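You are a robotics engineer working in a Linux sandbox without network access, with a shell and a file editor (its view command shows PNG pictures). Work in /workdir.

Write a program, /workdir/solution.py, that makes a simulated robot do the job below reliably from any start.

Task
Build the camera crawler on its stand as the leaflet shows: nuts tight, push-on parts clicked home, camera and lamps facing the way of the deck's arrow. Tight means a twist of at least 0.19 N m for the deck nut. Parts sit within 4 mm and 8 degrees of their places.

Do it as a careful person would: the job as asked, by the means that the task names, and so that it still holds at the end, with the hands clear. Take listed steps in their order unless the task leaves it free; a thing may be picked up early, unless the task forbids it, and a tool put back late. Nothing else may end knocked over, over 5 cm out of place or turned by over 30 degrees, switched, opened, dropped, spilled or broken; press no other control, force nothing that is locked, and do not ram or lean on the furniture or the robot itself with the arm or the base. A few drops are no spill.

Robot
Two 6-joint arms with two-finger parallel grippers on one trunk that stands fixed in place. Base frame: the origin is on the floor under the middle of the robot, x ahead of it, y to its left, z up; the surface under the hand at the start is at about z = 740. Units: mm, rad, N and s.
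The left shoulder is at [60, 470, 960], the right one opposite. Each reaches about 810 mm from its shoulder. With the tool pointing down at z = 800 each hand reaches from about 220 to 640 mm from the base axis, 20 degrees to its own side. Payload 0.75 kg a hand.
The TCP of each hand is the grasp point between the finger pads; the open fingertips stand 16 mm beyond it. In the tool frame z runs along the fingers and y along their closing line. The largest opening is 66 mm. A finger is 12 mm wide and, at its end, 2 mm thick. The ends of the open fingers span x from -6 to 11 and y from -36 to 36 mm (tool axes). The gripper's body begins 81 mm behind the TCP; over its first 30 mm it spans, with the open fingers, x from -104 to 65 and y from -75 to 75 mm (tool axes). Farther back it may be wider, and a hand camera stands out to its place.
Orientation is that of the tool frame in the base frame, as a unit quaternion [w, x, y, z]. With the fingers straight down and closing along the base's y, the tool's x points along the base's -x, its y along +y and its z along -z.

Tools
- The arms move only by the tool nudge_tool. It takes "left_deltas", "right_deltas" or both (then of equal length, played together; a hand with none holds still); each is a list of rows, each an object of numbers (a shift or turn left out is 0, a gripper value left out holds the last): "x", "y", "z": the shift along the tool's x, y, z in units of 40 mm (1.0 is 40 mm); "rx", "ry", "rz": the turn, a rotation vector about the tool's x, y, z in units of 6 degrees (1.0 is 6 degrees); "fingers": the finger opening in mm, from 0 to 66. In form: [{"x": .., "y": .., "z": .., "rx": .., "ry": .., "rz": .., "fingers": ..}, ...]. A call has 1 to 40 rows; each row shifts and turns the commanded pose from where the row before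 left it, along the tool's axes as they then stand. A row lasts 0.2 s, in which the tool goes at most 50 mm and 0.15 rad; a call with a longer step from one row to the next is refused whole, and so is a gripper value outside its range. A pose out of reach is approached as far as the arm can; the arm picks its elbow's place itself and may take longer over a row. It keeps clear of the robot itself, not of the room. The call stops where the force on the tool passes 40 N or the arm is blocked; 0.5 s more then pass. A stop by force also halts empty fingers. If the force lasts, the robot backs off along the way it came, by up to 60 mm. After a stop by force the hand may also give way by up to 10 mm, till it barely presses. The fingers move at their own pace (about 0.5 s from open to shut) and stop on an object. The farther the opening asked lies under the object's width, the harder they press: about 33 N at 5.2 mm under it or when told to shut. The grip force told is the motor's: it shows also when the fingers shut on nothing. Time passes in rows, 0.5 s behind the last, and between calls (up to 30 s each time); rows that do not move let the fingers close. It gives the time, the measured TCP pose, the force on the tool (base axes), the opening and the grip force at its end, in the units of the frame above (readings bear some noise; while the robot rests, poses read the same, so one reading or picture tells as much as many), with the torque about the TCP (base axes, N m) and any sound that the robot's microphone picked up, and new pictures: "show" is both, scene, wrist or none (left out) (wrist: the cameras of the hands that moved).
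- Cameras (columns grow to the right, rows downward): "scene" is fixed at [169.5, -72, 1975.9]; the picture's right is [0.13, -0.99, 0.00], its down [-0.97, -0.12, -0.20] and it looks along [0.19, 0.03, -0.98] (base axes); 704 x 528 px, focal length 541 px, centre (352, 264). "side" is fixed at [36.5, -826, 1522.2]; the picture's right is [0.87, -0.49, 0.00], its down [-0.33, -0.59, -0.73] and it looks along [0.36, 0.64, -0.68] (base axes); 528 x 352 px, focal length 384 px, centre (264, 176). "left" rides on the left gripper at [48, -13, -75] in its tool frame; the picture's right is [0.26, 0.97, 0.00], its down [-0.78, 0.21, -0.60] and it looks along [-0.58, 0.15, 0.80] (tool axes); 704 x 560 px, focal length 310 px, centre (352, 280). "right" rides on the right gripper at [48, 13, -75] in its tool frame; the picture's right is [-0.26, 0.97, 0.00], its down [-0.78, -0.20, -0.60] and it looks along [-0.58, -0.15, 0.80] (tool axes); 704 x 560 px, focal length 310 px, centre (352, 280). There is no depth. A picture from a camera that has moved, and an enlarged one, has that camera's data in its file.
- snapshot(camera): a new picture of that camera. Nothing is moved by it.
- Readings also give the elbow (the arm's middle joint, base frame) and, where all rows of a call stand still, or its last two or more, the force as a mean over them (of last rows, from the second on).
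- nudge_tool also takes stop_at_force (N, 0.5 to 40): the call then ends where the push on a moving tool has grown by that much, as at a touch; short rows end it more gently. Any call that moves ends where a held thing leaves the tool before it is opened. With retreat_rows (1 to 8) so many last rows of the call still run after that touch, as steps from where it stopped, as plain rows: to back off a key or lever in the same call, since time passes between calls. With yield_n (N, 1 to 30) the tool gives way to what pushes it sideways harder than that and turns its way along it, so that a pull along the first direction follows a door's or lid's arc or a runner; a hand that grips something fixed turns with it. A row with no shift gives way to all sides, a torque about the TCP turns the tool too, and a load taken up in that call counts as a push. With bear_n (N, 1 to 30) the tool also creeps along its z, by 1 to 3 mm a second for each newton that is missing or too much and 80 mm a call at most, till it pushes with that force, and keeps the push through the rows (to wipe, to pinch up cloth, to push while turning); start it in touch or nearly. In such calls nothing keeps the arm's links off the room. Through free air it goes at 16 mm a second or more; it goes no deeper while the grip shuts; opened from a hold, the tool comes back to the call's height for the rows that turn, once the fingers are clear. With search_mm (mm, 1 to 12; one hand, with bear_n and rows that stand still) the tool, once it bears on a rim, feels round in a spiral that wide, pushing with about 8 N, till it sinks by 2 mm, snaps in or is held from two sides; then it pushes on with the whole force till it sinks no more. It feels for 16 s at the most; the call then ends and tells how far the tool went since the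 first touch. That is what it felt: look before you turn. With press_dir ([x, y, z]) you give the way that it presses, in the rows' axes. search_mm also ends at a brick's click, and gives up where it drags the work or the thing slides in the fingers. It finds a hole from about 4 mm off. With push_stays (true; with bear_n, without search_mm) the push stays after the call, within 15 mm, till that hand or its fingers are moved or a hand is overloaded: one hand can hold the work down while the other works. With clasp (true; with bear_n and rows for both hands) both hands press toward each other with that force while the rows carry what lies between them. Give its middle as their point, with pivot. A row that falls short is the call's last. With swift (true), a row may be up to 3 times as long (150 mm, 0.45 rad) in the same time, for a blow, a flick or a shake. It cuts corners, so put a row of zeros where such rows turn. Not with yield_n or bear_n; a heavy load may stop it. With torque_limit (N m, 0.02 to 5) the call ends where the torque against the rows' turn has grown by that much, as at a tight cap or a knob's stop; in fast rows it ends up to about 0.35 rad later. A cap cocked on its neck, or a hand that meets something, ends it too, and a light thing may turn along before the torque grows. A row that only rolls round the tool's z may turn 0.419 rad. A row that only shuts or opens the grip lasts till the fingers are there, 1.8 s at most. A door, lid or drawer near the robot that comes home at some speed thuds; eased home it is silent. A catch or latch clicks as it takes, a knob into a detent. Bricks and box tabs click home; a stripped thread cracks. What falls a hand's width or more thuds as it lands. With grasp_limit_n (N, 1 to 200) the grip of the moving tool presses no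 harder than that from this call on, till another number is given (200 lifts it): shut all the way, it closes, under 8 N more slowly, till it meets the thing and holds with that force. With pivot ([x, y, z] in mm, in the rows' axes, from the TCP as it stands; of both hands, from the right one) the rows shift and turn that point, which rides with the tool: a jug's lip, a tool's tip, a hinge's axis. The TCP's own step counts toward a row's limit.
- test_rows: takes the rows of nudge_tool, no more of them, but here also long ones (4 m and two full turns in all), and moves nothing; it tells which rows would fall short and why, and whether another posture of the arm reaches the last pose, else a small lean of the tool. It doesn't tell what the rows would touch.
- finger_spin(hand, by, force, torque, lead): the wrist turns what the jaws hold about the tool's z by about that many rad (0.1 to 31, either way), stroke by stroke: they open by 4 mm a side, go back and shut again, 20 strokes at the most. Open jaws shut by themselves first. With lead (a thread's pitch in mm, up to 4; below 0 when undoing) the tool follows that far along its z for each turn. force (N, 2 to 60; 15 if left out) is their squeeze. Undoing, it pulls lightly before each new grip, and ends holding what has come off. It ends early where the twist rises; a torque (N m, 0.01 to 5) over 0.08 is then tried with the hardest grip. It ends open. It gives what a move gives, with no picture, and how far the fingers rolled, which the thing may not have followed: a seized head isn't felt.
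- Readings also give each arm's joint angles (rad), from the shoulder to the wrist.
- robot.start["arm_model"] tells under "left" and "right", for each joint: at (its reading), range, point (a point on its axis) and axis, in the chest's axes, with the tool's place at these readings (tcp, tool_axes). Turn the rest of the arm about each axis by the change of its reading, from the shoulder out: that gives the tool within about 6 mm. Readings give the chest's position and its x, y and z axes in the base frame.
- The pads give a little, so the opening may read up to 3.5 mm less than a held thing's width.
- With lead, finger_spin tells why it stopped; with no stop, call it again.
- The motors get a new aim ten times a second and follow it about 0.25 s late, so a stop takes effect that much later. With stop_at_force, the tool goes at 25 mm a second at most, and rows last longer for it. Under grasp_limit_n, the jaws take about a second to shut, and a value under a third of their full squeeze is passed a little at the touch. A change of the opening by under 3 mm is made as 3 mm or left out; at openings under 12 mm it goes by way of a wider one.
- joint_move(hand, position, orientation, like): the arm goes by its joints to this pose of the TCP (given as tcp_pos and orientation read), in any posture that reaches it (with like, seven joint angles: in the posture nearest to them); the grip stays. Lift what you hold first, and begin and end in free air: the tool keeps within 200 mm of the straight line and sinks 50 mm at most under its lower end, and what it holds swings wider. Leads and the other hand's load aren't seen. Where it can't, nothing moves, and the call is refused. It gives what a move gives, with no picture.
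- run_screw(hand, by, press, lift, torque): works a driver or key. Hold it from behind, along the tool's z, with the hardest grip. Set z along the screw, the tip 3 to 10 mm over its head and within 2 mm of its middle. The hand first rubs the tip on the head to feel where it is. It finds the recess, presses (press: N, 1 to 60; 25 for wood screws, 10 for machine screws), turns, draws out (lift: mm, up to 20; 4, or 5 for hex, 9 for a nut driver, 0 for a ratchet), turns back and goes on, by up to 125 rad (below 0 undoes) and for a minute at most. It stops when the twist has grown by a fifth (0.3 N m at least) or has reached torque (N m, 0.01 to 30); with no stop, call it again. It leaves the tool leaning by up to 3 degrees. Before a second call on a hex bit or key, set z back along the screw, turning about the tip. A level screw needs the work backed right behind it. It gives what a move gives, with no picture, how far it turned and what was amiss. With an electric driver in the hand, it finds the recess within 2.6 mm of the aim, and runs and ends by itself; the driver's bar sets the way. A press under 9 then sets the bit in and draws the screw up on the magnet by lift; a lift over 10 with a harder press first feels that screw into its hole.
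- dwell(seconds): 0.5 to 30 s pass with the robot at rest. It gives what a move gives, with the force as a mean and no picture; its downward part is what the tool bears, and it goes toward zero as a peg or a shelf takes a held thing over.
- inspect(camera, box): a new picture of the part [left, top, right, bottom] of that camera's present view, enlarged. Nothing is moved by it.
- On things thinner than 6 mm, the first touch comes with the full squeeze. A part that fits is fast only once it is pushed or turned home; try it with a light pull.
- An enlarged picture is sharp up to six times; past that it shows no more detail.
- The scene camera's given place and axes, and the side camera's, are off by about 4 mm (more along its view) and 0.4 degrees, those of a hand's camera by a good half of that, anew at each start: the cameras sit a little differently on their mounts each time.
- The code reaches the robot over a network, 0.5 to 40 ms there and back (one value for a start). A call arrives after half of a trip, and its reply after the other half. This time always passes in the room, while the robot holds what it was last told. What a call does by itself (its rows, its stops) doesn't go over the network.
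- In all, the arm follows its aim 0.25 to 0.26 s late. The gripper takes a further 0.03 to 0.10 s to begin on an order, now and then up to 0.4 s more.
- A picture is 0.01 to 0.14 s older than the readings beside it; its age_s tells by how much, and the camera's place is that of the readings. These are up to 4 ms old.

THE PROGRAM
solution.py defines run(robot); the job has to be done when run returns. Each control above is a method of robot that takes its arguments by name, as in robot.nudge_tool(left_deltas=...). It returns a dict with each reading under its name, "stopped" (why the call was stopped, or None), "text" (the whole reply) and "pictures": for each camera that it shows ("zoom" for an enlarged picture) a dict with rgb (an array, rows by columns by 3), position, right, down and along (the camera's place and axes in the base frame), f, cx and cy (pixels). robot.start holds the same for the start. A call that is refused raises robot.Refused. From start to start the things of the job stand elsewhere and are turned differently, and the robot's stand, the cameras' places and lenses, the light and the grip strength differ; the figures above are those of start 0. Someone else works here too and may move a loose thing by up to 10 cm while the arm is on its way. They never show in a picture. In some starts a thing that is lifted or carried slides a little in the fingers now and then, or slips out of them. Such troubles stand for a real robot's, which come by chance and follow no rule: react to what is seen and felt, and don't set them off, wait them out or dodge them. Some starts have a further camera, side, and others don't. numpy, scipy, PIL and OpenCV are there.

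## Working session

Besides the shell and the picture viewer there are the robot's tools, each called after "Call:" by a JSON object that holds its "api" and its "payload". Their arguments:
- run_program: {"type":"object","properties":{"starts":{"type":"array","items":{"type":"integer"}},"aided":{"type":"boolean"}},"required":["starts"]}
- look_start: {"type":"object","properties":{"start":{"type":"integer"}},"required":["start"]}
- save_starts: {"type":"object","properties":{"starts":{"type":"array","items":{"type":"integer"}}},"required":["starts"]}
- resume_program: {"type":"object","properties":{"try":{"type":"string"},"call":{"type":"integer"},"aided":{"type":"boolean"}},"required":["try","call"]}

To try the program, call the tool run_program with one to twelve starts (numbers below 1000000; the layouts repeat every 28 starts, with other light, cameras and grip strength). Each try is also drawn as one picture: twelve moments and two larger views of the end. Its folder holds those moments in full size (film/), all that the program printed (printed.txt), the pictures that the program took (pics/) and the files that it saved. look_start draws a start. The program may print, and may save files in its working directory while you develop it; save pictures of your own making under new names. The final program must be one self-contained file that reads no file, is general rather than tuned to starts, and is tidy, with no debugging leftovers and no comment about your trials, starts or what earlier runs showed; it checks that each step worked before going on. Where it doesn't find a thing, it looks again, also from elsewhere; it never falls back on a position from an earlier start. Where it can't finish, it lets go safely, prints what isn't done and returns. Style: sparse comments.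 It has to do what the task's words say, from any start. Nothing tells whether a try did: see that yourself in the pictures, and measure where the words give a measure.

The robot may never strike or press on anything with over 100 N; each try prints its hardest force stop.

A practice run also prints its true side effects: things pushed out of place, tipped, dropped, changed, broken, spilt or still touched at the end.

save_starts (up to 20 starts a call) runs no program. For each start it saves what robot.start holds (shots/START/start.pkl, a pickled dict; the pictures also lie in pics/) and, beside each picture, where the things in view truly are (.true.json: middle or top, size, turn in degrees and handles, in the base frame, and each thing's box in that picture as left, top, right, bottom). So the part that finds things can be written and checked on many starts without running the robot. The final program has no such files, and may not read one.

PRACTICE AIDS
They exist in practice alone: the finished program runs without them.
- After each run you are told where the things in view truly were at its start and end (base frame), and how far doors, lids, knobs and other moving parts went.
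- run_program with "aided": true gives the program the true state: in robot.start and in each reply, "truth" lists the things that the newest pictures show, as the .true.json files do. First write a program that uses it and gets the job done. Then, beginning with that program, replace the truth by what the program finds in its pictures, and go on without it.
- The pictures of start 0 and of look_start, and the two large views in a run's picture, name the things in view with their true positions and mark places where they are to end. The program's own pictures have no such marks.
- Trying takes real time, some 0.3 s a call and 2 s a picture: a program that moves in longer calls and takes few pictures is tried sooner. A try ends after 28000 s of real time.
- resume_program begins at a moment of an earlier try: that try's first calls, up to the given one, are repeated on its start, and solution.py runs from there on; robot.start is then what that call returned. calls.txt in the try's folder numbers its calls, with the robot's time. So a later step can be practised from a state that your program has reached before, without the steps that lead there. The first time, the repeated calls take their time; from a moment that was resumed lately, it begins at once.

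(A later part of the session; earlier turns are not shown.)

```bash
cd /workdir/dev; cat p8_job.py | head -520
```

```text
# ---------------------------------------------------------------- the job

TIGHT = 0.27
PATIENCE = 8
MOST_GIVE = np.array([0.125, 0.04, 0.06, 0.1, 0.06, 0.05])
PECKS = [r * np.array([np.cos(a), np.sin(a)]) for r, n in ((0, 2), (1.4, 5), (2.8, 8)) for a in np.arange(n) * 2 * np.pi / n]
CUBE = np.array(list(itertools.product(BOTH, repeat=3)), float)


def levelled(T, height=0.0):
    return frame((*T[:2, 3], TABLE + height)) @ turn(EZ, heading(T))


def viewpoints(arm, terrain, point, distances):
    """Tool poses with the point in good view of the hand's camera, and their costs."""
    out = point - shoulder(arm.side)
    poses = np.array([frame(point, rot(EZ * np.arctan2(out[1], out[0]))) @ turn(EY, 180 - tilt) @ turn(EX, lean) @ S
                      @ shift(0.24 * d - 48, 0, 75 - 0.97 * d)
                      for tilt in range(-15, 76, 15) for lean in (-20, 0, 20) for S in spins(45) for d in distances])
    room = terrain.room(spread_out(poses, np.vstack([finger_points(WIDEST)[::4], BODY])), 18)
    costs = np.where(room > 25, strain(arm, poses), np.inf)
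    return poses[np.isfinite(costs)], costs[np.isfinite(costs)]


def pinched(hand, T, mm, degrees):
    """Information on a held thing's pose T, known so well about the pads in the hand's axes."""
    A = np.kron(np.eye(2), hand[:3, :3].T) @ np.block([[np.eye(3), -skew(apply(hand, PAD) - T[:3, 3])], [np.zeros((3, 3)), np.eye(3)]])
    return A.T @ spread(mm, degrees) @ A


def fit_seated(view, seat):
    """Fit a part that is on its seat or part of the way in, in the seat's frame."""
    fits = []
    for height in np.linspace(0, seat.depth, 4):
        tilts = [turn(axis, a) for axis in (EX, EY) for a in (-12, 12) if 0 < height < seat.depth]
        prior = spread((1.2, 1.2, 4), (5, 5, 2) if height else 2)
        fits += [seek(view, seat.shape, shift(z=height) @ S, prior, view.hidden, 3) for S in [np.eye(4)] + tilts]
        if fits[0].score > 0.6:
            break
    fits = [f._replace(score=f.score * (f.count > 15)) for f in fits]
    return max(fits, key=lambda f: f.score * (1.1 if f is fits[0] else 1))


class Eyes(Bench):
    """Keeps the bench's picture of the table up to date."""

    def __init__(self, robot):
        super().__init__([Arm(robot, side) for side in SIDES])
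        self.robot, self.scene_error, self.ghosts = robot, np.eye(4), []

    def park(self, arm):
        if arm.miss(parked(arm.side)) > 40:
            arm.follow(clear_path(arm, Terrain(self.things(arm.load)), parked(arm.side), arm.opening))

    def travel(self, arm, T, opening=None):
        for other in self.arms:
            if other is not arm:
                self.park(other)
        arm.anchor()
        arm.follow(clear_path(arm, Terrain(self.things(arm.load)), T, opening or 0), opening=opening)
        arm.sag = arm.bias

    def enlarged(self, camera, whole, zoom):
        """The camera's view of the table, put together from enlarged pictures."""
        uv = whole.pixels(np.array([(x, y, TABLE) for x, y in grid(range(240, 801, 20), range(-620, 861, 20))]))
        uv, size, tiles = uv[((uv > 0) & (uv < whole.size)).all(1)], whole.size / zoom, []
        lo, hi = uv.min(0), np.maximum(uv.max(0), uv.min(0) + size)
        for corner in grid(*(np.linspace(a, b - s, int(np.ceil((b - a) / s))) for a, b, s in zip(lo, hi, size))):
            corner = np.minimum(corner, whole.size - size)
            if ((uv > corner) & (uv < corner + size)).all(1).sum() > 10:
                box = [float(x) for x in np.r_[corner, corner + size]]
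                tiles.append(View.of(self.robot.inspect(camera=camera, box=box)["pictures"]["zoom"]))
        view = mosaic(whole, tiles)
        view.hidden = whole.hidden
        return view

    def overview(self):
        for arm in self.arms:
            self.park(arm)
        picture = self.robot.snapshot(camera="scene")["pictures"]["scene"]
        view = self.enlarged("scene", View.of(picture, white_balance(View.of(picture))), 3)
        view.T = view.T @ self.scene_error
        return view

    def close_views(self):
        """Views from the hands, down on the places where things were last missed and then on the rest of the table."""
        for point in self.ghosts[:-3:-1] + [np.array([x, y, TABLE]) for y in (-150, 150, -450, 450, 700) for x in (380, 600)]:
            choices = []
            for arm in self.arms:
                poses, costs = viewpoints(arm, Terrain(self.things()), point, (260, 320))
                costs = costs - 12 * unit((poses @ arm.mount)[:, :3, 3] - point)[:, 2] + 5 * (poses @ arm.mount)[:, 2, 2]
                choices += [(cost, arm, pose) for cost, pose in zip(costs, poses)]
            if choices:
                _, arm, pose = min(choices, key=lambda c: c[0])
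                self.travel(arm, pose, WIDEST)
                yield self.enlarged(arm.side, arm.picture(), 2)

    def around(self, view, thing):
        near = [t for t in self.things(thing) if t.kind not in FIXTURES
                and norm(t.middle - thing.middle) < t.shape.reach + thing.shape.reach + 80]
        return [(t.shape, t.T) for t in near] + view.hidden

    def stays(self, view, thing):
        found = seek(view, thing.shape, thing.T, spread(3, 2), self.around(view, thing), 4)
        trace("fit", "stays", view, thing, found)  #D
        perched = thing.on_stand is None and thing.middle[2] > TABLE + 70
        least = {NUT: 0.5, STAND: 0.3}.get(thing.kind, 0.35) - 0.08 * perched
        return found.score > least and norm(gap(found.T, thing.T) * (1, 1, 1, 40, 40, 40)) < 6

    def search(self, view, ghosts=()):
        """Look in the view for all that is missing."""
        finder = Finder(view, self.things(), ghosts)
        for again in (False, True):
            for kind in KINDS:
                for thing in finder.find(kind, self.missing(kind)) if self.missing(kind) > 0 else ():
                    thing.vote(view, self.around(view, thing), self.terrain_under(thing))
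                    self.loose.append(thing)
            if again or not self.seats:
                break
            finder.reopen()
        trace("survey", view, self)  #D
        return finder

    def follow_crawler(self, view):
        """Find the crawler again, if it was moved."""
        base = [s for s in self.seats if s.filled and s.kind in (CHASSIS, DECK)][-1]
        if not self.stays(view, base):
            riders = [t for t in self.things(base) if t.on_stand is not None]

            def tried(T, turns):
                others = [(t.shape, T @ inv(base.T) @ t.T) for t in riders]
                return seek(view.shrunk(2), base.shape, T, spread((30, 30, 0.3), (0.2, 0.2, 15)), others, 22, turns)

            rough = max((tried(shift(x, y) @ base.T, (0, -10, 10)) for x, y in grid(*[range(-90, 91, 30)] * 2)), key=lambda f: f.score)
            found = tried(rough.T, (0,))
            trace("fit", "crawler", view, base, found)  #D
            if found.score > 0.35 and found.score > 1.2 * tried(base.T, (0,)).score:
                self.move_crawler(found.T @ inv(base.on_stand))

    def survey(self):
        """Find with the scene camera whatever is not where it was; gives its view."""
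        view, building = self.overview(), any(s.filled for s in self.seats)
        if building:
            self.follow_crawler(view)
        self.loose = [t for t in self.loose if t.kind in FIXTURES or t.kind is STAND and building or self.stays(view, t)]
        if self.missing(STAND):
            self.station, self.seats, self.tow = None, [], None
        finder = self.search(view, self.ghosts[-4:])
        if self.ground is None:
            self.ground = finder.ground()
        return view

    def look_about(self, kinds):
        """Look from the hands for things of these kinds, as long as any are missing."""
        views = self.close_views()
        while any(map(self.missing, kinds)) and (view := next(views, None)):
            self.search(view)

    def calibrate(self, scene):
        """Look at the large things from many sides and work out how the arms and cameras truly stand."""
        big = [t for t in self.loose if t.kind in (STAND, RACK, BOARD, CHASSIS, DECK)]
        flat = [t for t in big if t.kind in (STAND, RACK, BOARD)]
        prior, eye = spread(25, 6), scene.T

        def sight(arm, view, thing, mm):
            view.T = arm.camera(view.joints) if arm else eye
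            view.hidden = [(finger_shape(WIDEST), view.T @ inv(arm.mount))] if arm else []
            small = view.shrunk(thing.shape.reach / 200 / view.grain(thing.middle))
            found = seek(small, thing.shape, thing.T, prior, self.around(view, thing), mm, *[(-5, 0, 5), (-15, 0, 15)] * (mm > 20))
            trace("fit", "calib", view, thing, found)  #D
            return [sighting(arm, view, thing, found, prior)] if found.score > 0.3 and found.count > 60 else []

        overhead, sightings, shots = [s for t in big for s in sight(None, scene, t, 4)], [], []
        for arm in self.arms:
            own = sorted((t for t in big if t.kind is not STAND), key=lambda t: -SIDES[arm.side] * t.middle[1])
            own = [t for t in own if t.kind is not BOARD and (t.kind is RACK) == (arm.side == "right")] or own[:1]
            taken, views = [], []
            for n, target in enumerate([self.stand, own[0], own[-1]] * 4):
                for distance in (90, 150, 260, 400)[n < 6:]:
                    poses, costs = viewpoints(arm, Terrain(self.things()), target.middle, np.add((0, 50), distance + 0.7 * target.shape.reach))
                    if len(poses) > 12:
                        break
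                if len(poses):
                    q = arm.inverse(poses) * (1, 1, 1, 1, 1, 0.5)
                    i = np.argmax(np.min([np.linalg.norm(q - p, axis=1) for p in taken] or [0 * costs], 0) - 0.5 * costs)
                    taken.append(q[i])
                    self.travel(arm, poses[i], WIDEST)
                    views.append(arm.picture())
            gains = [g for g in map(white_balance, views) if (g != 1).any()]
            arm.gains = np.median(gains, axis=0) if gains else arm.gains
            views = [view.tinted(arm.gains) for view in views]
            arm.find_fingers(views)
            for n, view in enumerate(views):
                seen = [t for t in big if view.shows(t.middle, 40) and view.grain(t.middle) < 2]
                shots += [(arm, view, t) for t in seen]
                sightings += [s for t in seen for s in sight(arm, view, t, 40 if n < 3 else 15)]
                if n in (2, 5, len(views) - 1):
                    calibrate(self.arms, overhead + sightings, flat)
        sightings = [s for shot in shots for s in sight(*shot, 5)]
        for arm in self.arms:
            if sum(s.arm is arm for s in sightings) < 4:
                raise Trouble(f"the {arm.side} hand's camera could not be calibrated")
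        self.scene_error = calibrate(self.arms, overhead + sightings, flat)
        for thing in self.loose:
            if thing not in big:
                thing.T = settled(thing.kind, eye @ self.scene_error @ inv(eye) @ thing.T, self.terrain_of_fixtures(), eye[:3, 3])

    def picture(self, arm, thing, mm):
        if arm.load:
            arm.load.T = arm.pose @ arm.hold
        return arm.picture((apply(thing.T, thing.shape.corners.reshape(-1, 1, 3)) + CUBE * mm).reshape(-1, 3))

    def look(self, arm, thing, mm=12):
        """Measure a loose thing with the hand's camera; tells whether it is there."""
        view = self.picture(arm, thing, mm + 4)
        others, terrain = self.around(view, thing), self.terrain_under(thing)
        poses = [thing.T] + [thing.T @ shift(z=25) @ turn(EX, 180)] * (thing.kind is NUT)
        found = max((fit_lying(view, thing.kind, T, terrain, others, mm) for T in poses), key=lambda f: f.score)
        if thing.kind is BAR and found.score < 0.62 and thing.T[2, 2] > 0.7:
            view, upright = self.picture(arm, thing, 60), levelled(thing.T, thing.T[2, 3] - TABLE)
            leaning = max((seek(view, thing.shape, upright @ turn(EX, a), spread((4, 4, 2), 5), self.around(view, thing), 6)
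                           for a in range(-42, 43, 6)), key=lambda f: f.score)
            found = max(found, leaning, key=lambda f: f.score * min(f.count, 130))
        trace("fit", "look", view, thing, found)  #D
        if found.score < {STAND: 0.22, NUT: 0.43}.get(thing.kind, 0.3) or found.count < 15:
            return False
        thing.T = found.T
        thing.vote(view, others, terrain)
        return True

    def make_sure(self, arm, thing):
        """Look from other sides until it is plain where the thing's label or lens is."""
        for _ in range(2):
            if thing.sure:
                break
            poses, costs = viewpoints(arm, Terrain(self.things()), thing.middle, (170, 230, 300))
            if not len(poses):
                break
            sights = unit((poses @ arm.mount)[:, :3, 3] - thing.middle)
            rivals = np.array(lookalikes(thing.kind, thing.T))[np.argsort(-thing.votes)[:2]]
            facing = np.minimum(sights @ (rivals[:, :3, :3] @ MARKS[thing.kind].normal).T, 0.55).max(1)
            if facing.max() < 0.2:
                break
            self.travel(arm, poses[np.argmax(facing - 0.03 * costs)], WIDEST)
            self.look(arm, thing, 6)

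    def look_in_hand(self, arm, mm, pivots=(0,)):
        """Measure how the thing sits in the fingers; if it looks amiss, search farther."""
        def search(mm, degrees, pivots, slides=((0, 0),), depths=(0,)):
            others, fits = self.around(view, thing), []
            plenty = 0.75 * outline(view, thing.shape, view.hand @ arm.hold, others).weight.sum() + 1
            for hold, a, (x, z) in itertools.product(holds, pivots, slides):
                T = view.hand @ frame(PAD + (x, 0, z)) @ turn(EY, a) @ frame(-PAD) @ hold
                f = seek(view, thing.shape, T, pinched(view.hand, T, (mm, 1 if len(depths) > 1 else 0.4, mm), degrees), others, mm, depths=depths)
                fits.append((f._replace(score=f.score * min(1, f.count / plenty)), 1 - 0.002 * abs(a)))
            return max(fits, key=lambda f: f[0].score * f[1])[0]

        thing, pivots = arm.load, (0,) if arm.load.kind is NUT else pivots
        holds = [arm.hold] + [inv(BAR.grips[arm.pick.grip])] if thing.kind is BAR and arm.slide > 8 else [arm.hold]
        view = self.picture(arm, thing, mm + 4 + max(pivots) * DEG * thing.shape.reach + arm.slide * (len(holds) - 1))
        found = search(mm, {NUT: 1.5, ANTENNA: 2 * mm, BAR: 2 * mm}.get(thing.kind, (1.2, 2 * mm, 1.2)), pivots)
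        trace("fit", "held", view, thing, found, gap(arm.hold, inv(view.hand) @ found.T))  #D
        enough = np.clip(0.7 * arm.plainness, 0.42, 0.49)
        if found.score < enough:
            view = self.picture(arm, thing, 12 + 0.6 * thing.shape.reach)
        slides = [s for s in grid(range(-36, 37, 18), (-18, 0, 18)) if norm(s) < thing.shape.reach]
        for farther in (((1.2, 18, 1.2), (0, -10, 10, -22, 22)), ((3, 10, 3), (0,), slides), ((8, 18, 8), range(-90, 91, 15), [(0, 0)], (0, -9, 9))):
            if found.score < enough:
                far = search(9, *farther)
                trace("fit", "heldfar", view, thing, far, gap(arm.hold, inv(view.hand) @ far.T))  #D
                found = far if far.score > max(1.25 * found.score, 0.36) else found
        if found.score > 0.25:
            thing.T, arm.plainness = found.T, found.score
            if not (thing.sure and thing.kind is WHEEL):
                thing.vote(view, self.around(view, thing))
            arm.hold = inv(view.hand) @ thing.T

    def look_at_crawler(self, arm, base, mm):
        """Measure the crawler by this part of it. Gives how well that shows, over 1 if it is there; nan if too little is in view."""
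        view = self.picture(arm, base, 15)
        view = view.shrunk(0.25 / view.grain(base.middle))
        others = self.around(view, self.stand if base is self.station else base)
        on_stand = np.eye(4) if base.on_stand is None else base.on_stand
        level, least = levelled(base.T, on_stand[2, 3]), {STAND: 0.25, CHASSIS: 0.42, DECK: 0.28}[base.kind]
        found = seek(view, base.shape, level, spread((mm, mm, 0.7), (0.2, 0.2, mm / 2)), others, mm)
        if found.count > 100 and found.score < least + 0.14:
            far = seek(view, base.shape, level, spread((15, 15, 0.7), (0.2, 0.2, 8)), others, 15, (0, -3, 3, -6, 6))
            found = far if far.score > 1.1 * found.score else found
        trace("fit", "base", view, base, found, gap(level, found.T))  #D
        if found.count < (35 if found.score > 0.5 else 60 if found.score > least else 90):
            return np.nan
        if found.score > least:
            self.move_crawler(found.T @ inv(on_stand))
        return found.score / least

    def shown(self, arm, tool, thing):
        """How much of the thing's outline the hand's camera would see from that pose."""
        view = View(arm.lens.rgb, arm.lens.f, *arm.lens.centre, tool @ arm.mount)
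        view.hidden = [(finger_shape(round(arm.width if arm.load else WIDEST)), tool)]
        if arm.load:
            arm.load.T = tool @ arm.hold
        return outline(view, thing.shape, thing.T, self.around(view, self.stand if thing is self.station else thing)).weight.sum()

    def peeks(self, arm, base, hover):
        """Poses near the hover from which the base shows past the held part, the best first."""
        terrain = Terrain(self.things(arm.load))
        points = np.vstack([finger_points(round(arm.width)), BODY, apply(arm.hold, arm.load.shape.skin)])
        if self.shown(arm, hover, base) > 130:
            yield hover
        poses = [raised(arm, shift(x, y) @ hover, z) for step, z in ((55, 20), (85, 80)) for x, y in grid(*[step * np.arange(-2, 3)] * 2)]
        poses = [T for T in poses if terrain.room(apply(T, points), 18) > 15 and np.isfinite(strain(arm, T))]
        yield from sorted(poses, key=lambda T: 0.6 * norm(gap(T, hover)[:3]) + max(300 - T[0, 3], 0) - min(self.shown(arm, T, base), 220))[:2]

    def vantage(self, thing, taken):
        """The arm and pose with the best slanting view of the thing; its line of sight joins those that were taken."""
        terrain, choices = Terrain(self.things()), []
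        for arm in self.arms:
            poses, costs = viewpoints(arm, terrain, thing.middle, np.add((110, 160, 260), thing.shape.reach))
            eyes = poses @ arm.mount
            sights = unit(eyes[:, :3, 3] - thing.middle)
            costs = 0.5 * costs + 12 * (sights[:, 2] - 0.75) ** 2 + np.linalg.norm(eyes[:, :3, 3] - thing.middle, axis=1) / 100
            costs += np.linalg.norm(poses[:, :3, 3] - arm.pose[:3, 3], axis=1) / 200 + sum(4 * (sights @ s > 0.85) for s in taken)
            for _ in range(min(6, len(costs))):
                i = costs.argmin()
                choices.append((costs[i] - 3 * np.log(self.shown(arm, poses[i], thing) + 1), arm, poses[i], sights[i]))
                costs += 3 * (sights @ sights[i] > 0.93)
        if not choices:
            return None, None
        _, arm, pose, sight = min(choices, key=lambda c: c[0])
        taken.append(sight)
        return arm, pose

    def look_at_seat(self, seat, sights):
        """How the part lies over this seat, seen from other sides than the sights so far; None if it isn't there."""
        def agreement(T):
            return np.mean([seek(view, seat.shape, T, spread(1.5, 3), view.hidden, 3).score for view in views])

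        views, offs, there, best = [], [], False, (0, None)
        base = next((s for s in self.seats if s.kind is DECK and s.done), seat.base)
        for _ in range(3):
            arm, pose = self.vantage(seat, sights)
            if not arm:
                break
            self.travel(arm, pose, WIDEST)
            there |= self.look_at_crawler(arm, base, 4) > 1
            view = self.picture(arm, seat, seat.depth + 12 * len(views))
            view.T, view.hidden = inv(seat.T) @ view.T, [(shape, inv(seat.T) @ T) for shape, T in self.around(view, seat)]
            near = fit_seated(view, seat)
            trace("seated", view, seat, near)  #D
            if near.score > 0.5:
                return near.T
            far = seek(view, seat.shape, shift(z=seat.depth), spread(12, 12), view.hidden, 22, (0, -15, 15), (0, -15, 15))
            trace("seated", view, seat, far)  #D
            views, offs = views + [view], offs + [(near.T, 1), (far.T, 0.85)]
            best = max(((agreement(T) * trust, T) for T, trust in offs), key=lambda b: b[0])
            trace("say", "agreement", best[0], mmdeg(gap(np.eye(4), best[1])))  #D
            if len(views) > 1 and best[0] > 0.42:
                return best[1]
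        if not there and seat is not base:
            raise Trouble("the crawler is not where it was")
        return best[1] if best[0] > (0.23 if seat is base else 0.3) else None


class Job(Eyes):
    calibrated = laid_out = False
    target = last_hold = None

    def over(self, arm, tool, least, opening=WIDEST):
        """A pose well above the tool pose, with a good view of what is there."""
        tool = tool @ shift(z=-20)
        points = apply(tool, np.vstack([finger_points(opening), BODY]))
        return raised(arm, tool, max(least, 12 - Terrain(self.things(arm.load)).room(points, 6)))

    def approach(self, thing, plan):
        """Bring a hand over the thing and measure it, till the plan holds; gives the route and the tool's pose for the grip."""
        sights = []
        for attempt in range(6):
            route = plan()
            if route:
                arm, pose = route.pick.arm, self.over(route.pick.arm, route.pick.tool, 25 + thing.shape.reach / 2)
            elif len(sights) < 2:
                arm, pose = self.vantage(thing, sights)
            else:
                break
            before = thing.T
            if arm:
                self.travel(arm, pose, WIDEST)
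            if not arm or not self.look(arm, thing):
                self.loose.remove(thing)
                self.ghosts.append(thing.middle)
                raise Trouble(f"the {thing.kind.name} is not where it was")
            step = thing.T @ inv(before)
            if not thing.sure and not attempt:
                self.make_sure(arm, thing)
            elif route and norm(gap(before, thing.T) * (1, 1, 1, 50, 50, 50)) < 5 + 3 * max(attempt - 1, 0):
                part, tool = step @ route.pick.part, step @ route.pick.tool
                cost, opening = access(Terrain(self.things(thing)), thing.kind, route.pick.grip, part, tool)
                if np.isfinite(cost + strain(arm, tool)):
                    return route, route.pick._replace(part=part, tool=tool), opening
        if not route and not self.reserve:
            with suppress(Trouble):
                self.shove(thing)
        if not self.in_the_way(thing, 0):
            self.loose.remove(thing)
        raise Trouble(f"the {thing.kind.name} can't be got at")

    def shove(self, thing):
        """Push a thing that offers no grip near its top, so that it topples or comes into the open."""
        terrain, skin = Terrain(self.things(thing)), apply(thing.T, thing.shape.skin)
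        low, level = skin[:, 2].min(), max(skin[:, 2].max() - 15, skin[:, 2].min() + 4)
        ground, tools, costs = cv2.erode(self.ground, np.ones((61, 61))), [], []
        for S, lean in grid(spins(30), (0, -25, 25)) if low < TABLE + 35 else ():
            way = S[:3, 0]
            ahead = np.vstack([skin + d * way for d in (20, 40, 70)])
            start = np.r_[thing.middle[:2], level] + way * (((skin - thing.middle) @ way).min() - 15)
            tool = frame(start) @ S @ turn(EY, lean) @ turn(EX, 180) @ frame(-TIP)
            if np.isfinite(crowding(terrain, frame(55 * way) @ tool, 14)):
                tools.append(tool)
                costs.append(20 * np.mean((terrain.under(ahead, 3) > low + 3) | (lookup(ground, ahead) == 0)) + stretch(frame(ahead.mean(0))) / 25)
        arm, tool = self.handiest(np.reshape(tools, (-1, 4, 4)), 14, np.array(costs))
        self.travel(arm, raised(arm, tool, 45), 14)
        self.lower(arm, tool, EZ, (18, 8, 0))
        arm.line(frame(55 * unit(tool[:3, 0] * (1, 1, 0))) @ tool, free=False)
        self.withdraw(arm)

    def lower(self, arm, tool, up, heights):
        """Go down toward the pose in stages, to stop early on meeting something."""
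        for height in heights:
            lead, mm_per_newton = 0, (jacobian(arm.side, arm.q) @ arm.give(up, PAD))[:3] @ up
            for attempt in itertools.count():
                arm.line(frame(height * up) @ tool)
                short = (arm.pose[:3, 3] - tool[:3, 3]) @ up - height
                trace("lower", height, gap(frame(height * up) @ tool, arm.pose), (arm.force, arm.side, arm.joints.round(2), arm.pose[:3, 3].round(), (arm.bias * 1e3).round(), mm_per_newton)) if short > 3.5 else None  #D
                if short < 3.5:
                    break
                lead += short / 2
                if attempt == 3 or attempt and lead + short > 16 * mm_per_newton:
                    raise Trouble("the hand met something")

    def pinch(self, arm, thing, tool, opening, width):
        up = way_out(thing.kind, thing.T, tool)
        height = (arm.pose[:3, 3] - tool[:3, 3]) @ up
        arm.line(raised(arm, frame(30 * up) @ tool, max(height - 30, 0)), opening=opening)
        arm.reach(frame(30 * up) @ tool, 1.0, 3)
        self.lower(arm, tool, up, (18, 8, 0))
        arm.reach(tool, 1.0, 1)
        arm.grip(0)
        trace("pinch", arm.width, width, gap(tool, arm.pose))  #D
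        if not width - 4.5 < arm.width < width + 6:
            raise Trouble("the grip missed")

    def take(self, thing, plan):
        route, pick, opening = self.approach(thing, plan)
        arm, kind = pick.arm, thing.kind
        self.last_hold = kind, pick.hold
        room = Terrain(self.things(thing)).room(apply(pick.tool, finger_points(opening)))
        tool = shift(z=-room * (kind in (ANTENNA, BAR) and room < 6)) @ pick.tool
        self.pinch(arm, thing, tool, opening, kind.widths[pick.grip])
        hold = inv(tool) @ pick.part
        squared = frame(PAD, align((hold @ kind.grips[pick.grip])[:3, 1], EY)) @ frame(-PAD)
        arm.load, arm.pick, arm.hold, arm.plainness = thing, pick, squared @ hold, 0.7
        arm.line(frame(30 * way_up(tool)) @ tool)
        arm.line(raised(arm, arm.pose, 25))
        self.check_hold(arm, 4)
        if arm.width > kind.widths[pick.grip] + 3:
            raise Trouble(f"the {kind.name} is askew in the fingers")
        return route

    def check_hold(self, arm, mm):
        if not arm.holding:
            raise Trouble(f"the {arm.load.kind.name} slipped out")
        self.look_in_hand(arm, mm)
        if arm.swing > 1.2 or arm.slide > 15:
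            raise Trouble(f"the {arm.load.kind.name} is not held as it was meant to be")

    def let_go(self, arm):
        thing, tool = arm.load, arm.pose
        thing.T = tool @ arm.hold
        opening = access(Terrain(self.things(thing)), thing.kind, arm.pick.grip, thing.T, tool, True)[1]
        arm.grip(opening)
        arm.load = None
        self.withdraw(arm, way_out(thing.kind, thing.T, tool))

    def withdraw(self, arm, way=None):
        tool = arm.pose
        for height in (6, 30):
            arm.line(frame(height * (way_up(tool) if way is None else way)) @ tool)
        arm.line(raised(arm, arm.pose, 20))
        arm.anchor()

    def lay(self, arm, T):
        thing = arm.load
        self.travel(arm, raised(arm, T @ inv(arm.hold), 30))
        if not arm.holding:
            raise Trouble(f"the {thing.kind.name} slipped out")
        self.look_in_hand(arm, 3)

        def goal(height):
            return shift(z=height) @ T @ inv(arm.hold)

        try:
            self.lower(arm, goal(0), EZ, (18, 8))
        except Trouble:
            cv2.circle(self.ground, (T[:2, 3] - AREA_LO).astype(int)[::-1].tolist(), 45, 0, -1)
            raise
        arm.reach(goal(8), 1.5, 2)
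        arm.line(goal(-0.5), free=False)
        self.let_go(arm)
        thing.T = T

    def drag(self):
        """Tow the stand to its station by one of its tabs."""
        stand, tab = self.stand, self.tow[0]
        before = stand.T
        leg = best_tow(self.arms, Terrain(self.things(stand)), self.stand_way(), tab)
        if leg is None:
            self.station = self.tow = None
            raise Trouble("the stand can't be got at")
```

```bash
cd /workdir/dev; sed -n '521,964p' p8_job.py
```

```text
        arm, grip, path = leg
        self.travel(arm, self.over(arm, path[0], 60), WIDEST)
        if not self.look(arm, stand):
            raise Trouble("the stand is not where it was")
        hold, width = inv(before) @ path[0], STAND.widths[grip]
        self.pinch(arm, stand, stand.T @ hold, width + 22, width)
        with suppress(Trouble):
            self.haul(arm, hold, apply(path[-1], PAD)[:2])
        arm.bias = arm.sag
        arm.line(arm.pose, free=False)
        arm.grip(width + 22)
        arm.line(frame(25 * way_up(arm.pose)) @ arm.pose)
        self.travel(arm, self.over(arm, stand.T @ hold, 60), WIDEST)
        if not self.look(arm, stand):
            raise Trouble("the stand was lost from view")
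        if norm(apply(stand.T, tab)[:2] - self.tow[1]) < 15:
            self.tow = None
            self.plan_for(STAND.twin_near(stand.T, self.station.T))
            astray = self.tows < 2 and self.snags()
        else:
            astray = norm(apply(stand.T, tab) - apply(path[-1], PAD)) > 20
        if astray:
            self.station = self.tow = None
            self.tows += 1

    def haul(self, arm, hold, goal):
        """Draw the pinched tab to the goal, stride by stride, leaning as far ahead as the soft joints need."""
        stand, tab, width, gone = self.stand, self.tow[0], arm.width, []
        ahead = unit(np.r_[goal - apply(arm.pose, PAD)[:2], 0])
        arm.bias = arm.sag + arm.give(11 * ahead, PAD)
        while (goal - apply(arm.pose, PAD)[:2]) @ ahead[:2] > 4:
            before = arm.pose
            arm.bias = arm.sag + np.clip(arm.bias - arm.sag, -MOST_GIVE, MOST_GIVE)
            arm.line(towing_way(stand.T, tab, goal)[1] @ hold)
            gone.append((arm.pose - before)[:3, 3] @ ahead)
            trace("drag", gap(stand.T @ hold, arm.pose), arm.force, arm.width, gone[-1], ((arm.bias - arm.sag) * 1e3).round())  #D
            if arm.width < width - 4 or len(gone) > 5 and sum(gone[-4:]) < 5:
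                raise Trouble("the stand does not follow")
            stand.T = towed(stand.T, tab, apply(arm.pose, PAD)[None, :2])[0]
            view, pin = arm.picture().shrunk(2), apply(stand.T, tab)
            found = max((fit([view], STAND.shape, stand.T, spread((6, 6, 0.5), (0.3, 0.3, 8)), self.around(view, stand),
                             start=frame(pin) @ turn(EZ, a) @ frame(-pin) @ stand.T) for a in (0, -4, 4, -8, 8)), key=lambda f: f.score)
            trace("fit", "tow", view, stand, found)  #D
            if found.score > 0.25:
                stand.T = levelled(found.T)

    def set_up(self):
        view = self.survey()
        if self.missing(STAND) or self.missing(RACK) + self.missing(BOARD) > 1:
            raise Trouble("the stand and the kit can't be found")
        self.calibrate(view)
        self.calibrated = True

    def put_aside(self, part, seats, away_from=None):
        """Lay the part ready for one of the seats; tells whether there was a way."""
        for _ in range(7):
            if self.way_aside(part, seats, away_from) is None:
                break
            route = self.take(part, lambda: self.way_aside(part, seats, away_from))
            self.lay(route.pick.arm, route.put.part)
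            trace("checkpoint", self)  #D
            if route.relays <= 1:
                return True
        return False

    def unblock(self, part):
        return any([self.put_aside(t, self.empty_seats(t.kind), part) for t in self.blockers(part)])

    def lay_out(self):
        """Lay the misplaced parts ready; one that can't be got at may come free when the others are moved."""
        waiting = [(part, seat) for part, seat in self.misplaced() if not self.put_aside(part, [seat])]
        for part, seat in waiting:
            if not self.tow or self.in_the_way(part, 0):
                self.unblock(part)
            self.put_aside(part, [seat])

    def place_stand(self):
        if self.station is None:
            self.look_about(KINDS[3:])
            self.choose_station()
            self.laid_out = False
        elif not self.laid_out:
            self.lay_out()
            self.laid_out = True
        else:
            self.drag()
            self.laid_out = bool(self.tow)

    def aim_at(self, arm, seat, goal):
        """Bring the held part close over its seat and measure both; goal gives the tool's pose for a height."""
        seen = []
        for pose in self.peeks(arm, seat.base, self.over(arm, goal(seat.depth + 10), 25, round(arm.width))):
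            self.travel(arm, pose)
            self.check_hold(arm, 4)
            seen.append(self.look_at_crawler(arm, seat.base, 6))
            if seen[-1] > 1:
                break
        else:
            if not np.isnan(seen).all():
                raise Trouble("the crawler is not where it was")
        low = goal(HELD_ABOVE.get(seat.kind, 0) + 5)
        if arm.swing > 0.25 and not np.isfinite(strain(arm, low) + crowding(Terrain(self.things(arm.load)), low, arm.width)):
            raise Trouble(f"the {seat.kind.name} has swung in the fingers")
        self.travel(arm, raised(arm, goal(seat.depth + 10), 25))
        arm.reach(goal(seat.depth + 8), 1.0, 2)
        self.check_hold(arm, 2)
        if self.look_at_crawler(arm, seat.base, 2) < 0.55:
            raise Trouble("the crawler has moved")

    def insert(self, arm, seat, twin):
        """Put the held part on its seat, as far as it goes in the fingers, and let go."""
        def goal(height, aside=(0, 0)):
            return seat.T @ shift(*aside, height) @ twin @ inv(arm.hold)

        def place():
            return (inv(seat.T) @ arm.pose @ arm.hold)[:3, 3] - twin[:3, 3]

        def sink(aside):
            """Go down till the part stops; tells whether it has gone in."""
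            while (level := place()[2]) > floor + 2:
                arm.trim(goal(max(min(level - step, seat.depth - step + 1), floor - 1), aside), foot(), 0.7, free=False)
                tell("down")  #D
                if level - place()[2] < step / 3:
                    break
            return place()[2] < max(floor + 2, seat.depth - 4.5)

        def foot():
            return (arm.hold @ inv(twin))[:3, 3]

        def peck(aside):
            if place()[2] < seat.depth + 2.5:
                arm.trim(goal(seat.depth + 3.5, aside), foot(), 0.7, free=False)
            arm.reach(goal(seat.depth + 3.5, aside), 0.5, 3, foot())
            trace("hover", self, seat, twin)  #D
            tell("hover")  #D
            return sink(aside)

        def tell(what):  #D
            trace("say", what, seat.kind.name, mmdeg(gap(seat.T @ twin, arm.pose @ arm.hold)), "F", arm.force, "w", arm.width, f"t {R.clock:.0f}")  #D

        floor, step = 10 * (seat.kind is BUMPER), 3.5 if seat.kind in (BUMPER, WHEEL) else 4.5
        pecks = PECKS[:{RECEIVER: 1, BUMPER: None, BAR: None, NUT: None}.get(seat.kind, 7)]
        arm.snapped, self.target = False, seat
        for aside in ((0, 0), (0, 0), (2, 0), (-2, 0), (0, 2), (0, -2)):
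            self.aim_at(arm, seat, goal)
            trace("relative", arm.load, seat)  #D
            if not any(peck(aside + off) for off in pecks) and len(pecks) < len(PECKS):
                arm.feel(12, 4)
                tell("felt")  #D
            self.look_in_hand(arm, 3, (0, -7, 7, -15, 15))
            tell("seen")  #D
            wide, high = (3.4, 3.8) if seat.kind is RECEIVER else (4.5, max(floor + 2.5, seat.depth - 5))
            inside = norm(place()[:2]) < wide and (2.2 if seat.kind is NUT else -np.inf) < place()[2] < high
            if inside and seat.push_on and not arm.snapped:
                arm.press(25, arm.hold[:3, 3], apply(goal(-5), arm.hold[:3, 3])[2])
                inside = place()[2] < 4
            if inside or arm.snapped:
                break
            self.back_out(arm, seat.depth + 12 - place()[2])
        else:
            raise Trouble(f"the {seat.kind.name} does not go on")
        part = arm.load
        self.let_go(arm)
        self.loose.remove(part)
        seat.filled, seat.fast, self.target = True, arm.snapped, None

    def back_out(self, arm, height):
        arm.line(shift(z=height) @ arm.pose)
        arm.line(raised(arm, arm.pose, 20))

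    def handiest(self, tools, opening, extra=0):
        """The arm and the one of these tool poses that suit each other best."""
        terrain, options = Terrain(self.things()), []
        for arm in self.arms:
            costs = strain(arm, tools, 12) + (arm.miss(parked(arm.side)) < 40) + extra
            options += [(cost + crowding(terrain, tool, opening), arm, tool) for cost, tool in zip(costs, tools) if np.isfinite(cost)]
        cost, arm, tool = min(options, key=lambda o: o[0], default=(np.inf, None, None))
        if not np.isfinite(cost):
            raise Trouble("neither hand can get there")
        return arm, tool

    def pat(self, seat, off):
        """Press the part down with the fingertips; off is its pose over the seat. Tells whether they got down to its top's place."""
        opening, poses = PRESSES[seat.kind]
        top = apply(poses[0], TIP)
        lift = max(apply(seat.T @ off, seat.shape.skin)[:, 2].max() - apply(seat.T, seat.shape.skin)[:, 2].max(), 0) + 8
        arm, tool = self.handiest(shift(z=lift) @ (seat.T @ seat.kind.twins[:24 if seat.kind in (NUT, ANTENNA) else 1, None] @ poses).reshape(-1, 4, 4), opening)
        self.travel(arm, raised(arm, tool, 25), opening)
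        arm.reach(tool, 1.0, 3, TIP)
        arm.snapped = False
        arm.press(25 if seat.push_on else 5, TIP, apply(seat.T, top)[2] - (5 if seat.push_on else 1.5))
        over = apply(inv(seat.T) @ arm.pose, TIP)[2] - top[2]
        trace("say", "pat", over)  #D
        self.withdraw(arm)
        seat.fast = seat.fast or arm.snapped
        return abs(over) < 2.5

    def level_crawler(self):
        """A push on its end can leave the light crawler ridden up on the stand's tabs: draw it off them and down. Tells whether it had to."""
        stack = [s for s in self.seats if s.filled and s.kind in (CHASSIS, DECK, CAMERA)]
        if not stack or self.covered and not stack[1].done:
            return False
        seat, handle = stack[self.covered], stack[-1]
        width = handle.kind.widths[0]
        opening = min(width + 18, WIDEST)
        for attempt in range(4):
            off = self.look_at_seat(seat, [])
            if off is None or angle(off[:3, 2], EZ) < 3.5:
                return attempt > 0
            lying = seat.T @ off
            arm, pose = self.vantage(self.station, [])
            if arm and self.covered:
                self.travel(arm, pose, WIDEST)
                self.look_at_crawler(arm, self.station, 15)
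            arm, tool = self.handiest(handle.T @ handle.kind.grips[handle.kind.widths == width], opening)
            hold = inv(seat.T) @ tool
            self.travel(arm, self.over(arm, lying @ hold, 40), WIDEST)
            if not self.covered:
                self.look_at_crawler(arm, self.station, 3)
            view = self.picture(arm, seat, 15)
            found = seek(view, seat.shape, lying, spread(4, 3), self.around(view, seat), 6)
            trace("fit", "tilted", view, seat, found, gap(lying, found.T))  #D
            lying = found.T if found.score > 0.35 else lying
            off = inv(seat.T) @ lying
            trace("say", "ridden", mmdeg(gap(np.eye(4), off)))  #D
            past = -(2.5 + 2 * attempt) * unit(off[:3, 3] * (1, 1, 0) + off[:3, 2] * (30, -30, 0))
            self.pinch(arm, handle, lying @ hold, opening, width)
            for way in (frame(past + (off[2, 3] + 3) * EZ, off[:3, :3]), frame(past)):
                arm.line(seat.T @ way @ hold, free=False)
            arm.grip(opening)
            self.withdraw(arm)
            self.doubt()
        raise Trouble("the crawler does not lie level on the stand")

    def stroke(self, arm, drags):
        """Turn the pinched nut as far as the wrist goes, by small steps once its twist grows beyond the drags of free turning.
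        Gives the most twist that it has stood, and the hand's places while it turned freely."""
        places, rises, origin = [arm.pose[:3, 3]], [], None
        while arm.q[5] < 2.65 and arm.width > 20:
            near = origin is not None
            twist = arm.roll(0.05 if near else min(1.38, 2.75 - arm.q[5]), torque_limit=0.4 if near else 0.12)
            rises.append(twist - np.median(drags or [min(twist, 0.15)]))
            trace("say", "roll", arm.q[5], twist, rises[-1], arm.width, arm.pose[:3, 3] - places[0], arm.reply["stopped"] is not None)  #D
            if rises[-1] > TIGHT:
                return rises[-1], places
            if near and norm((arm.pose[:3, 3] - origin)[:2]) > 1.6:
                return np.mean(sorted(rises)[-3:]), places
            if max(rises[-2:]) > 0.08 or arm.reply["stopped"]:
                origin = origin if near else arm.pose[:3, 3]
            else:
                origin = None
                drags.append(twist)
                places.append(arm.pose[:3, 3])
        return 0.0, places

    def tighten(self, seat):
        """Screw the nut down stroke by stroke, till it is tight or the fingers keep slipping on it at twist enough."""
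        tools = shift(z=6) @ seat.T @ np.array(spins(90)) @ shift(z=18 + PAD[2]) @ turn(EY, 180)
        arm, tool = self.handiest(tools, 34)
        centre, drags, twists = tool[:3, 3].copy(), [], [0.0]
        self.travel(arm, raised(arm, tool, 45), 34)
        try:
            for stroke in range(13):
                start = arm.solve(frame(centre - min(0.86 * stroke, 6) * EZ, tool[:3, :3]))
                start[5] = -2.75
                arm.follow([np.r_[arm.q[:5], start[5]]])
                if not stroke:
                    arm.reach(raised(arm, arm.forward(start), 22), 1.0, 2, PAD * EZ)
                arm.reach(arm.forward(start), 0.7, 3, PAD * EZ)
                arm.grip(0)
                if not 20 < arm.width < 27:
                    raise Trouble("the nut is not between the fingers")
                twist, places = self.stroke(arm, drags)
                twists = sorted(twists + [twist])
                seat.threaded |= twist > 0.12
                if twists[-1] > TIGHT or twists[-2] > TIGHT - 0.06:
                    seat.fast = True
                    return
                if len(places) == 5:
                    centre[:2] = np.mean(places, 0)[:2]
                arm.follow([arm.q], free=False)
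                arm.grip(34)
        finally:
            arm.follow([arm.q], free=False)
            arm.grip(34)
            self.withdraw(arm)

    def finish(self, seat):
        """See that the part on this seat is home and fast; else it is loose again."""
        off, sights, down = None, [], 0
        for attempt in range(4):
            if not seat.fast:
                off = self.look_at_seat(seat, sights)
            trace("truth", seat)  #D
            home = off is not None and seat.holds(off, 6 if down else 2.5)
            if seat.fast or home and seat.kind is not NUT and down >= 3 * seat.push_on:
                seat.done = True
                return
            if not attempt and self.level_crawler():
                return
            if off is None or attempt == 3 or seat.astray(off):
                break
            if seat.kind is NUT and off[2, 3] < 9:
                self.tighten(seat)
            else:
                down += self.pat(seat, off)
            trace("checkpoint", self)  #D
        if seat.threaded:
            raise Trouble("a deck nut can't be made tight")
        seat.filled = False
        if off is None:
            self.ghosts.append(seat.middle + 100 * EZ)
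        else:
            self.loose.append(Thing(seat.kind, seat.T @ off))
        raise Trouble(f"the {seat.kind.name} is not home")

    def look_on_seats(self, kind):
        for seat in self.empty_seats(kind):
            if (off := self.look_at_seat(seat, [])) is not None:
                return self.loose.append(Thing(kind, seat.T @ off))
        raise Missing(f"a {kind.name} can't be found")

    def fit_next(self, kind):
        self.look_about([kind])
        pairs = self.pairs(kind, self.things())
        if not pairs:
            return self.look_on_seats(kind)
        part, seat, route = min(pairs, key=lambda pair: not self.in_the_way(pair[0], 0))
        if cost_of(route) > RELAY and self.unblock(part):
            return
        route = self.take(part, lambda: self.routes([part], [seat], self.things())[0][0])
        if route.relays:
            self.lay(route.pick.arm, route.put.part)
        else:
            self.insert(route.pick.arm, seat, inv(seat.entry) @ route.put.part)

    def advance(self):
        """Do the next thing that is due."""
        if not self.calibrated:
            return self.set_up()
        self.reserve = RESERVE * (self.station is None or bool(self.tow) or not self.laid_out)
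        if self.reserve:
            return self.place_stand()
        seat = next(s for s in self.seats if not s.done)
        waiting = [s for s in self.seats if s.filled and not s.done]
        strays = [t for t in self.parts if t.kind is not seat.kind and self.in_the_way(t, 0)]
        if waiting:
            self.finish(waiting[0])
        elif not strays or not self.put_aside(strays[0], self.empty_seats(strays[0].kind)):
            self.fit_next(seat.kind)

    def place_for(self, arm):
        """Where the held thing can be laid down as it is held; best where it came from."""
        thing, terrain = arm.load, Terrain(self.things(arm.load))
        places = free_places(self.arms, thing.kind, Terrain(self.things(thing) + self.seats), self.ground)
        usable = lookup(self.ground, arm.pick.part[:3, 3]) and not self.in_the_way(Thing(thing.kind, arm.pick.part), 0)
        back = lookalikes(thing.kind, arm.pick.part) if usable else []
        parts = np.concatenate([np.reshape(back, (-1, 4, 4)), (np.reshape(places, (-1, 1, 4, 4)) @ thing.kind.twins).reshape(-1, 4, 4)])
        tools = parts @ inv(arm.hold)
        costs = strain(arm, tools, 30) + 3 * (np.arange(len(parts)) >= len(back))
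        for i in np.argsort(costs)[:np.isfinite(costs).sum()]:
            if crowding(terrain, tools[i], arm.width + 8) < 4:
                return parts[i]
        T = arm.pick.tool @ arm.hold
        return shift(z=-terrain.room(apply(T, thing.shape.skin))) @ T

    def empty_hands(self):
        """Put down what is held and get the hands clear."""
        for arm in self.arms:
            if arm.load and not arm.holding:
                self.loose.remove(arm.load)
                arm.load.T, thing, arm.load = arm.pose @ arm.hold, arm.load, None
                if self.target and norm((thing.middle - self.target.middle)[:2]) < 20:
                    self.target.filled = True
            if arm.load:
                with suppress(Trouble):
                    arm.line(raised(arm, arm.pose, 30))
                self.look_in_hand(arm, 6)
                self.lay(arm, self.place_for(arm))
            elif arm.miss(parked(arm.side)) > 40:
                arm.grip(min(arm.width + 8, WIDEST))
                with suppress(Trouble):
                    self.withdraw(arm)
        self.target = None

    def doubt(self):
        """Have the parts that merely lie on their seats, and aren't covered, looked at again."""
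        for seat in self.seats:
            if seat.kind in (BUMPER, BAR) or seat.kind in (WHEEL, BATTERY) and not self.covered:
                seat.done = False

    def build(self):
        failures, most, troubled, checked = 0, 0, False, False
        for _ in range(160):
            done = sum(s.done for s in self.seats)
            if done > most:
                failures, most = 0, done
            if self.seats and done == len(self.seats):
                if checked:
                    return
                checked = True
                self.doubt()
            try:
                if troubled:
                    self.empty_hands()
                    self.survey()
                    self.level_crawler()
                troubled, self.last_hold = False, None
                self.advance()
                trace("checkpoint", self)  #D
            except (Trouble, ValueError, self.robot.Refused) as trouble:
                trace("trouble", trouble)  #D
                failures, troubled = failures + (3 if isinstance(trouble, Missing) else 1), True
                if failures > PATIENCE:
                    raise
                if self.last_hold:
                    self.shunned[self.last_hold[0]][self.last_hold[1]] += 3
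                if failures % 4 == 3:
                    self.doubt()
        raise Trouble("it takes too many steps")

    def stand_down(self):
        """Put down what is held, if need be just where it was taken from, and park the arms."""
        with suppress(Trouble, ValueError, self.robot.Refused):
            self.empty_hands()
        for arm in self.arms:
            with suppress(Trouble, ValueError, self.robot.Refused):
                if arm.load:
                    self.travel(arm, raised(arm, arm.pick.tool, 60))
                    arm.line(shift(z=-Terrain(self.things(arm.load)).room(apply(arm.pose @ arm.hold, arm.load.shape.skin))) @ arm.pose)
                    self.let_go(arm)
                self.park(arm)


def run(robot):
    job = Job(robot)
    try:
        job.build()
    except (Trouble, ValueError, robot.Refused) as trouble:
        print(f"Stopped: {trouble}.")
    finally:
        job.stand_down()
        undone = [seat.kind.name for seat in job.seats if not seat.done] if job.seats else ["everything"]
        print(f"Not done: {', '.join(undone)}." if undone else "The crawler is built.")
```

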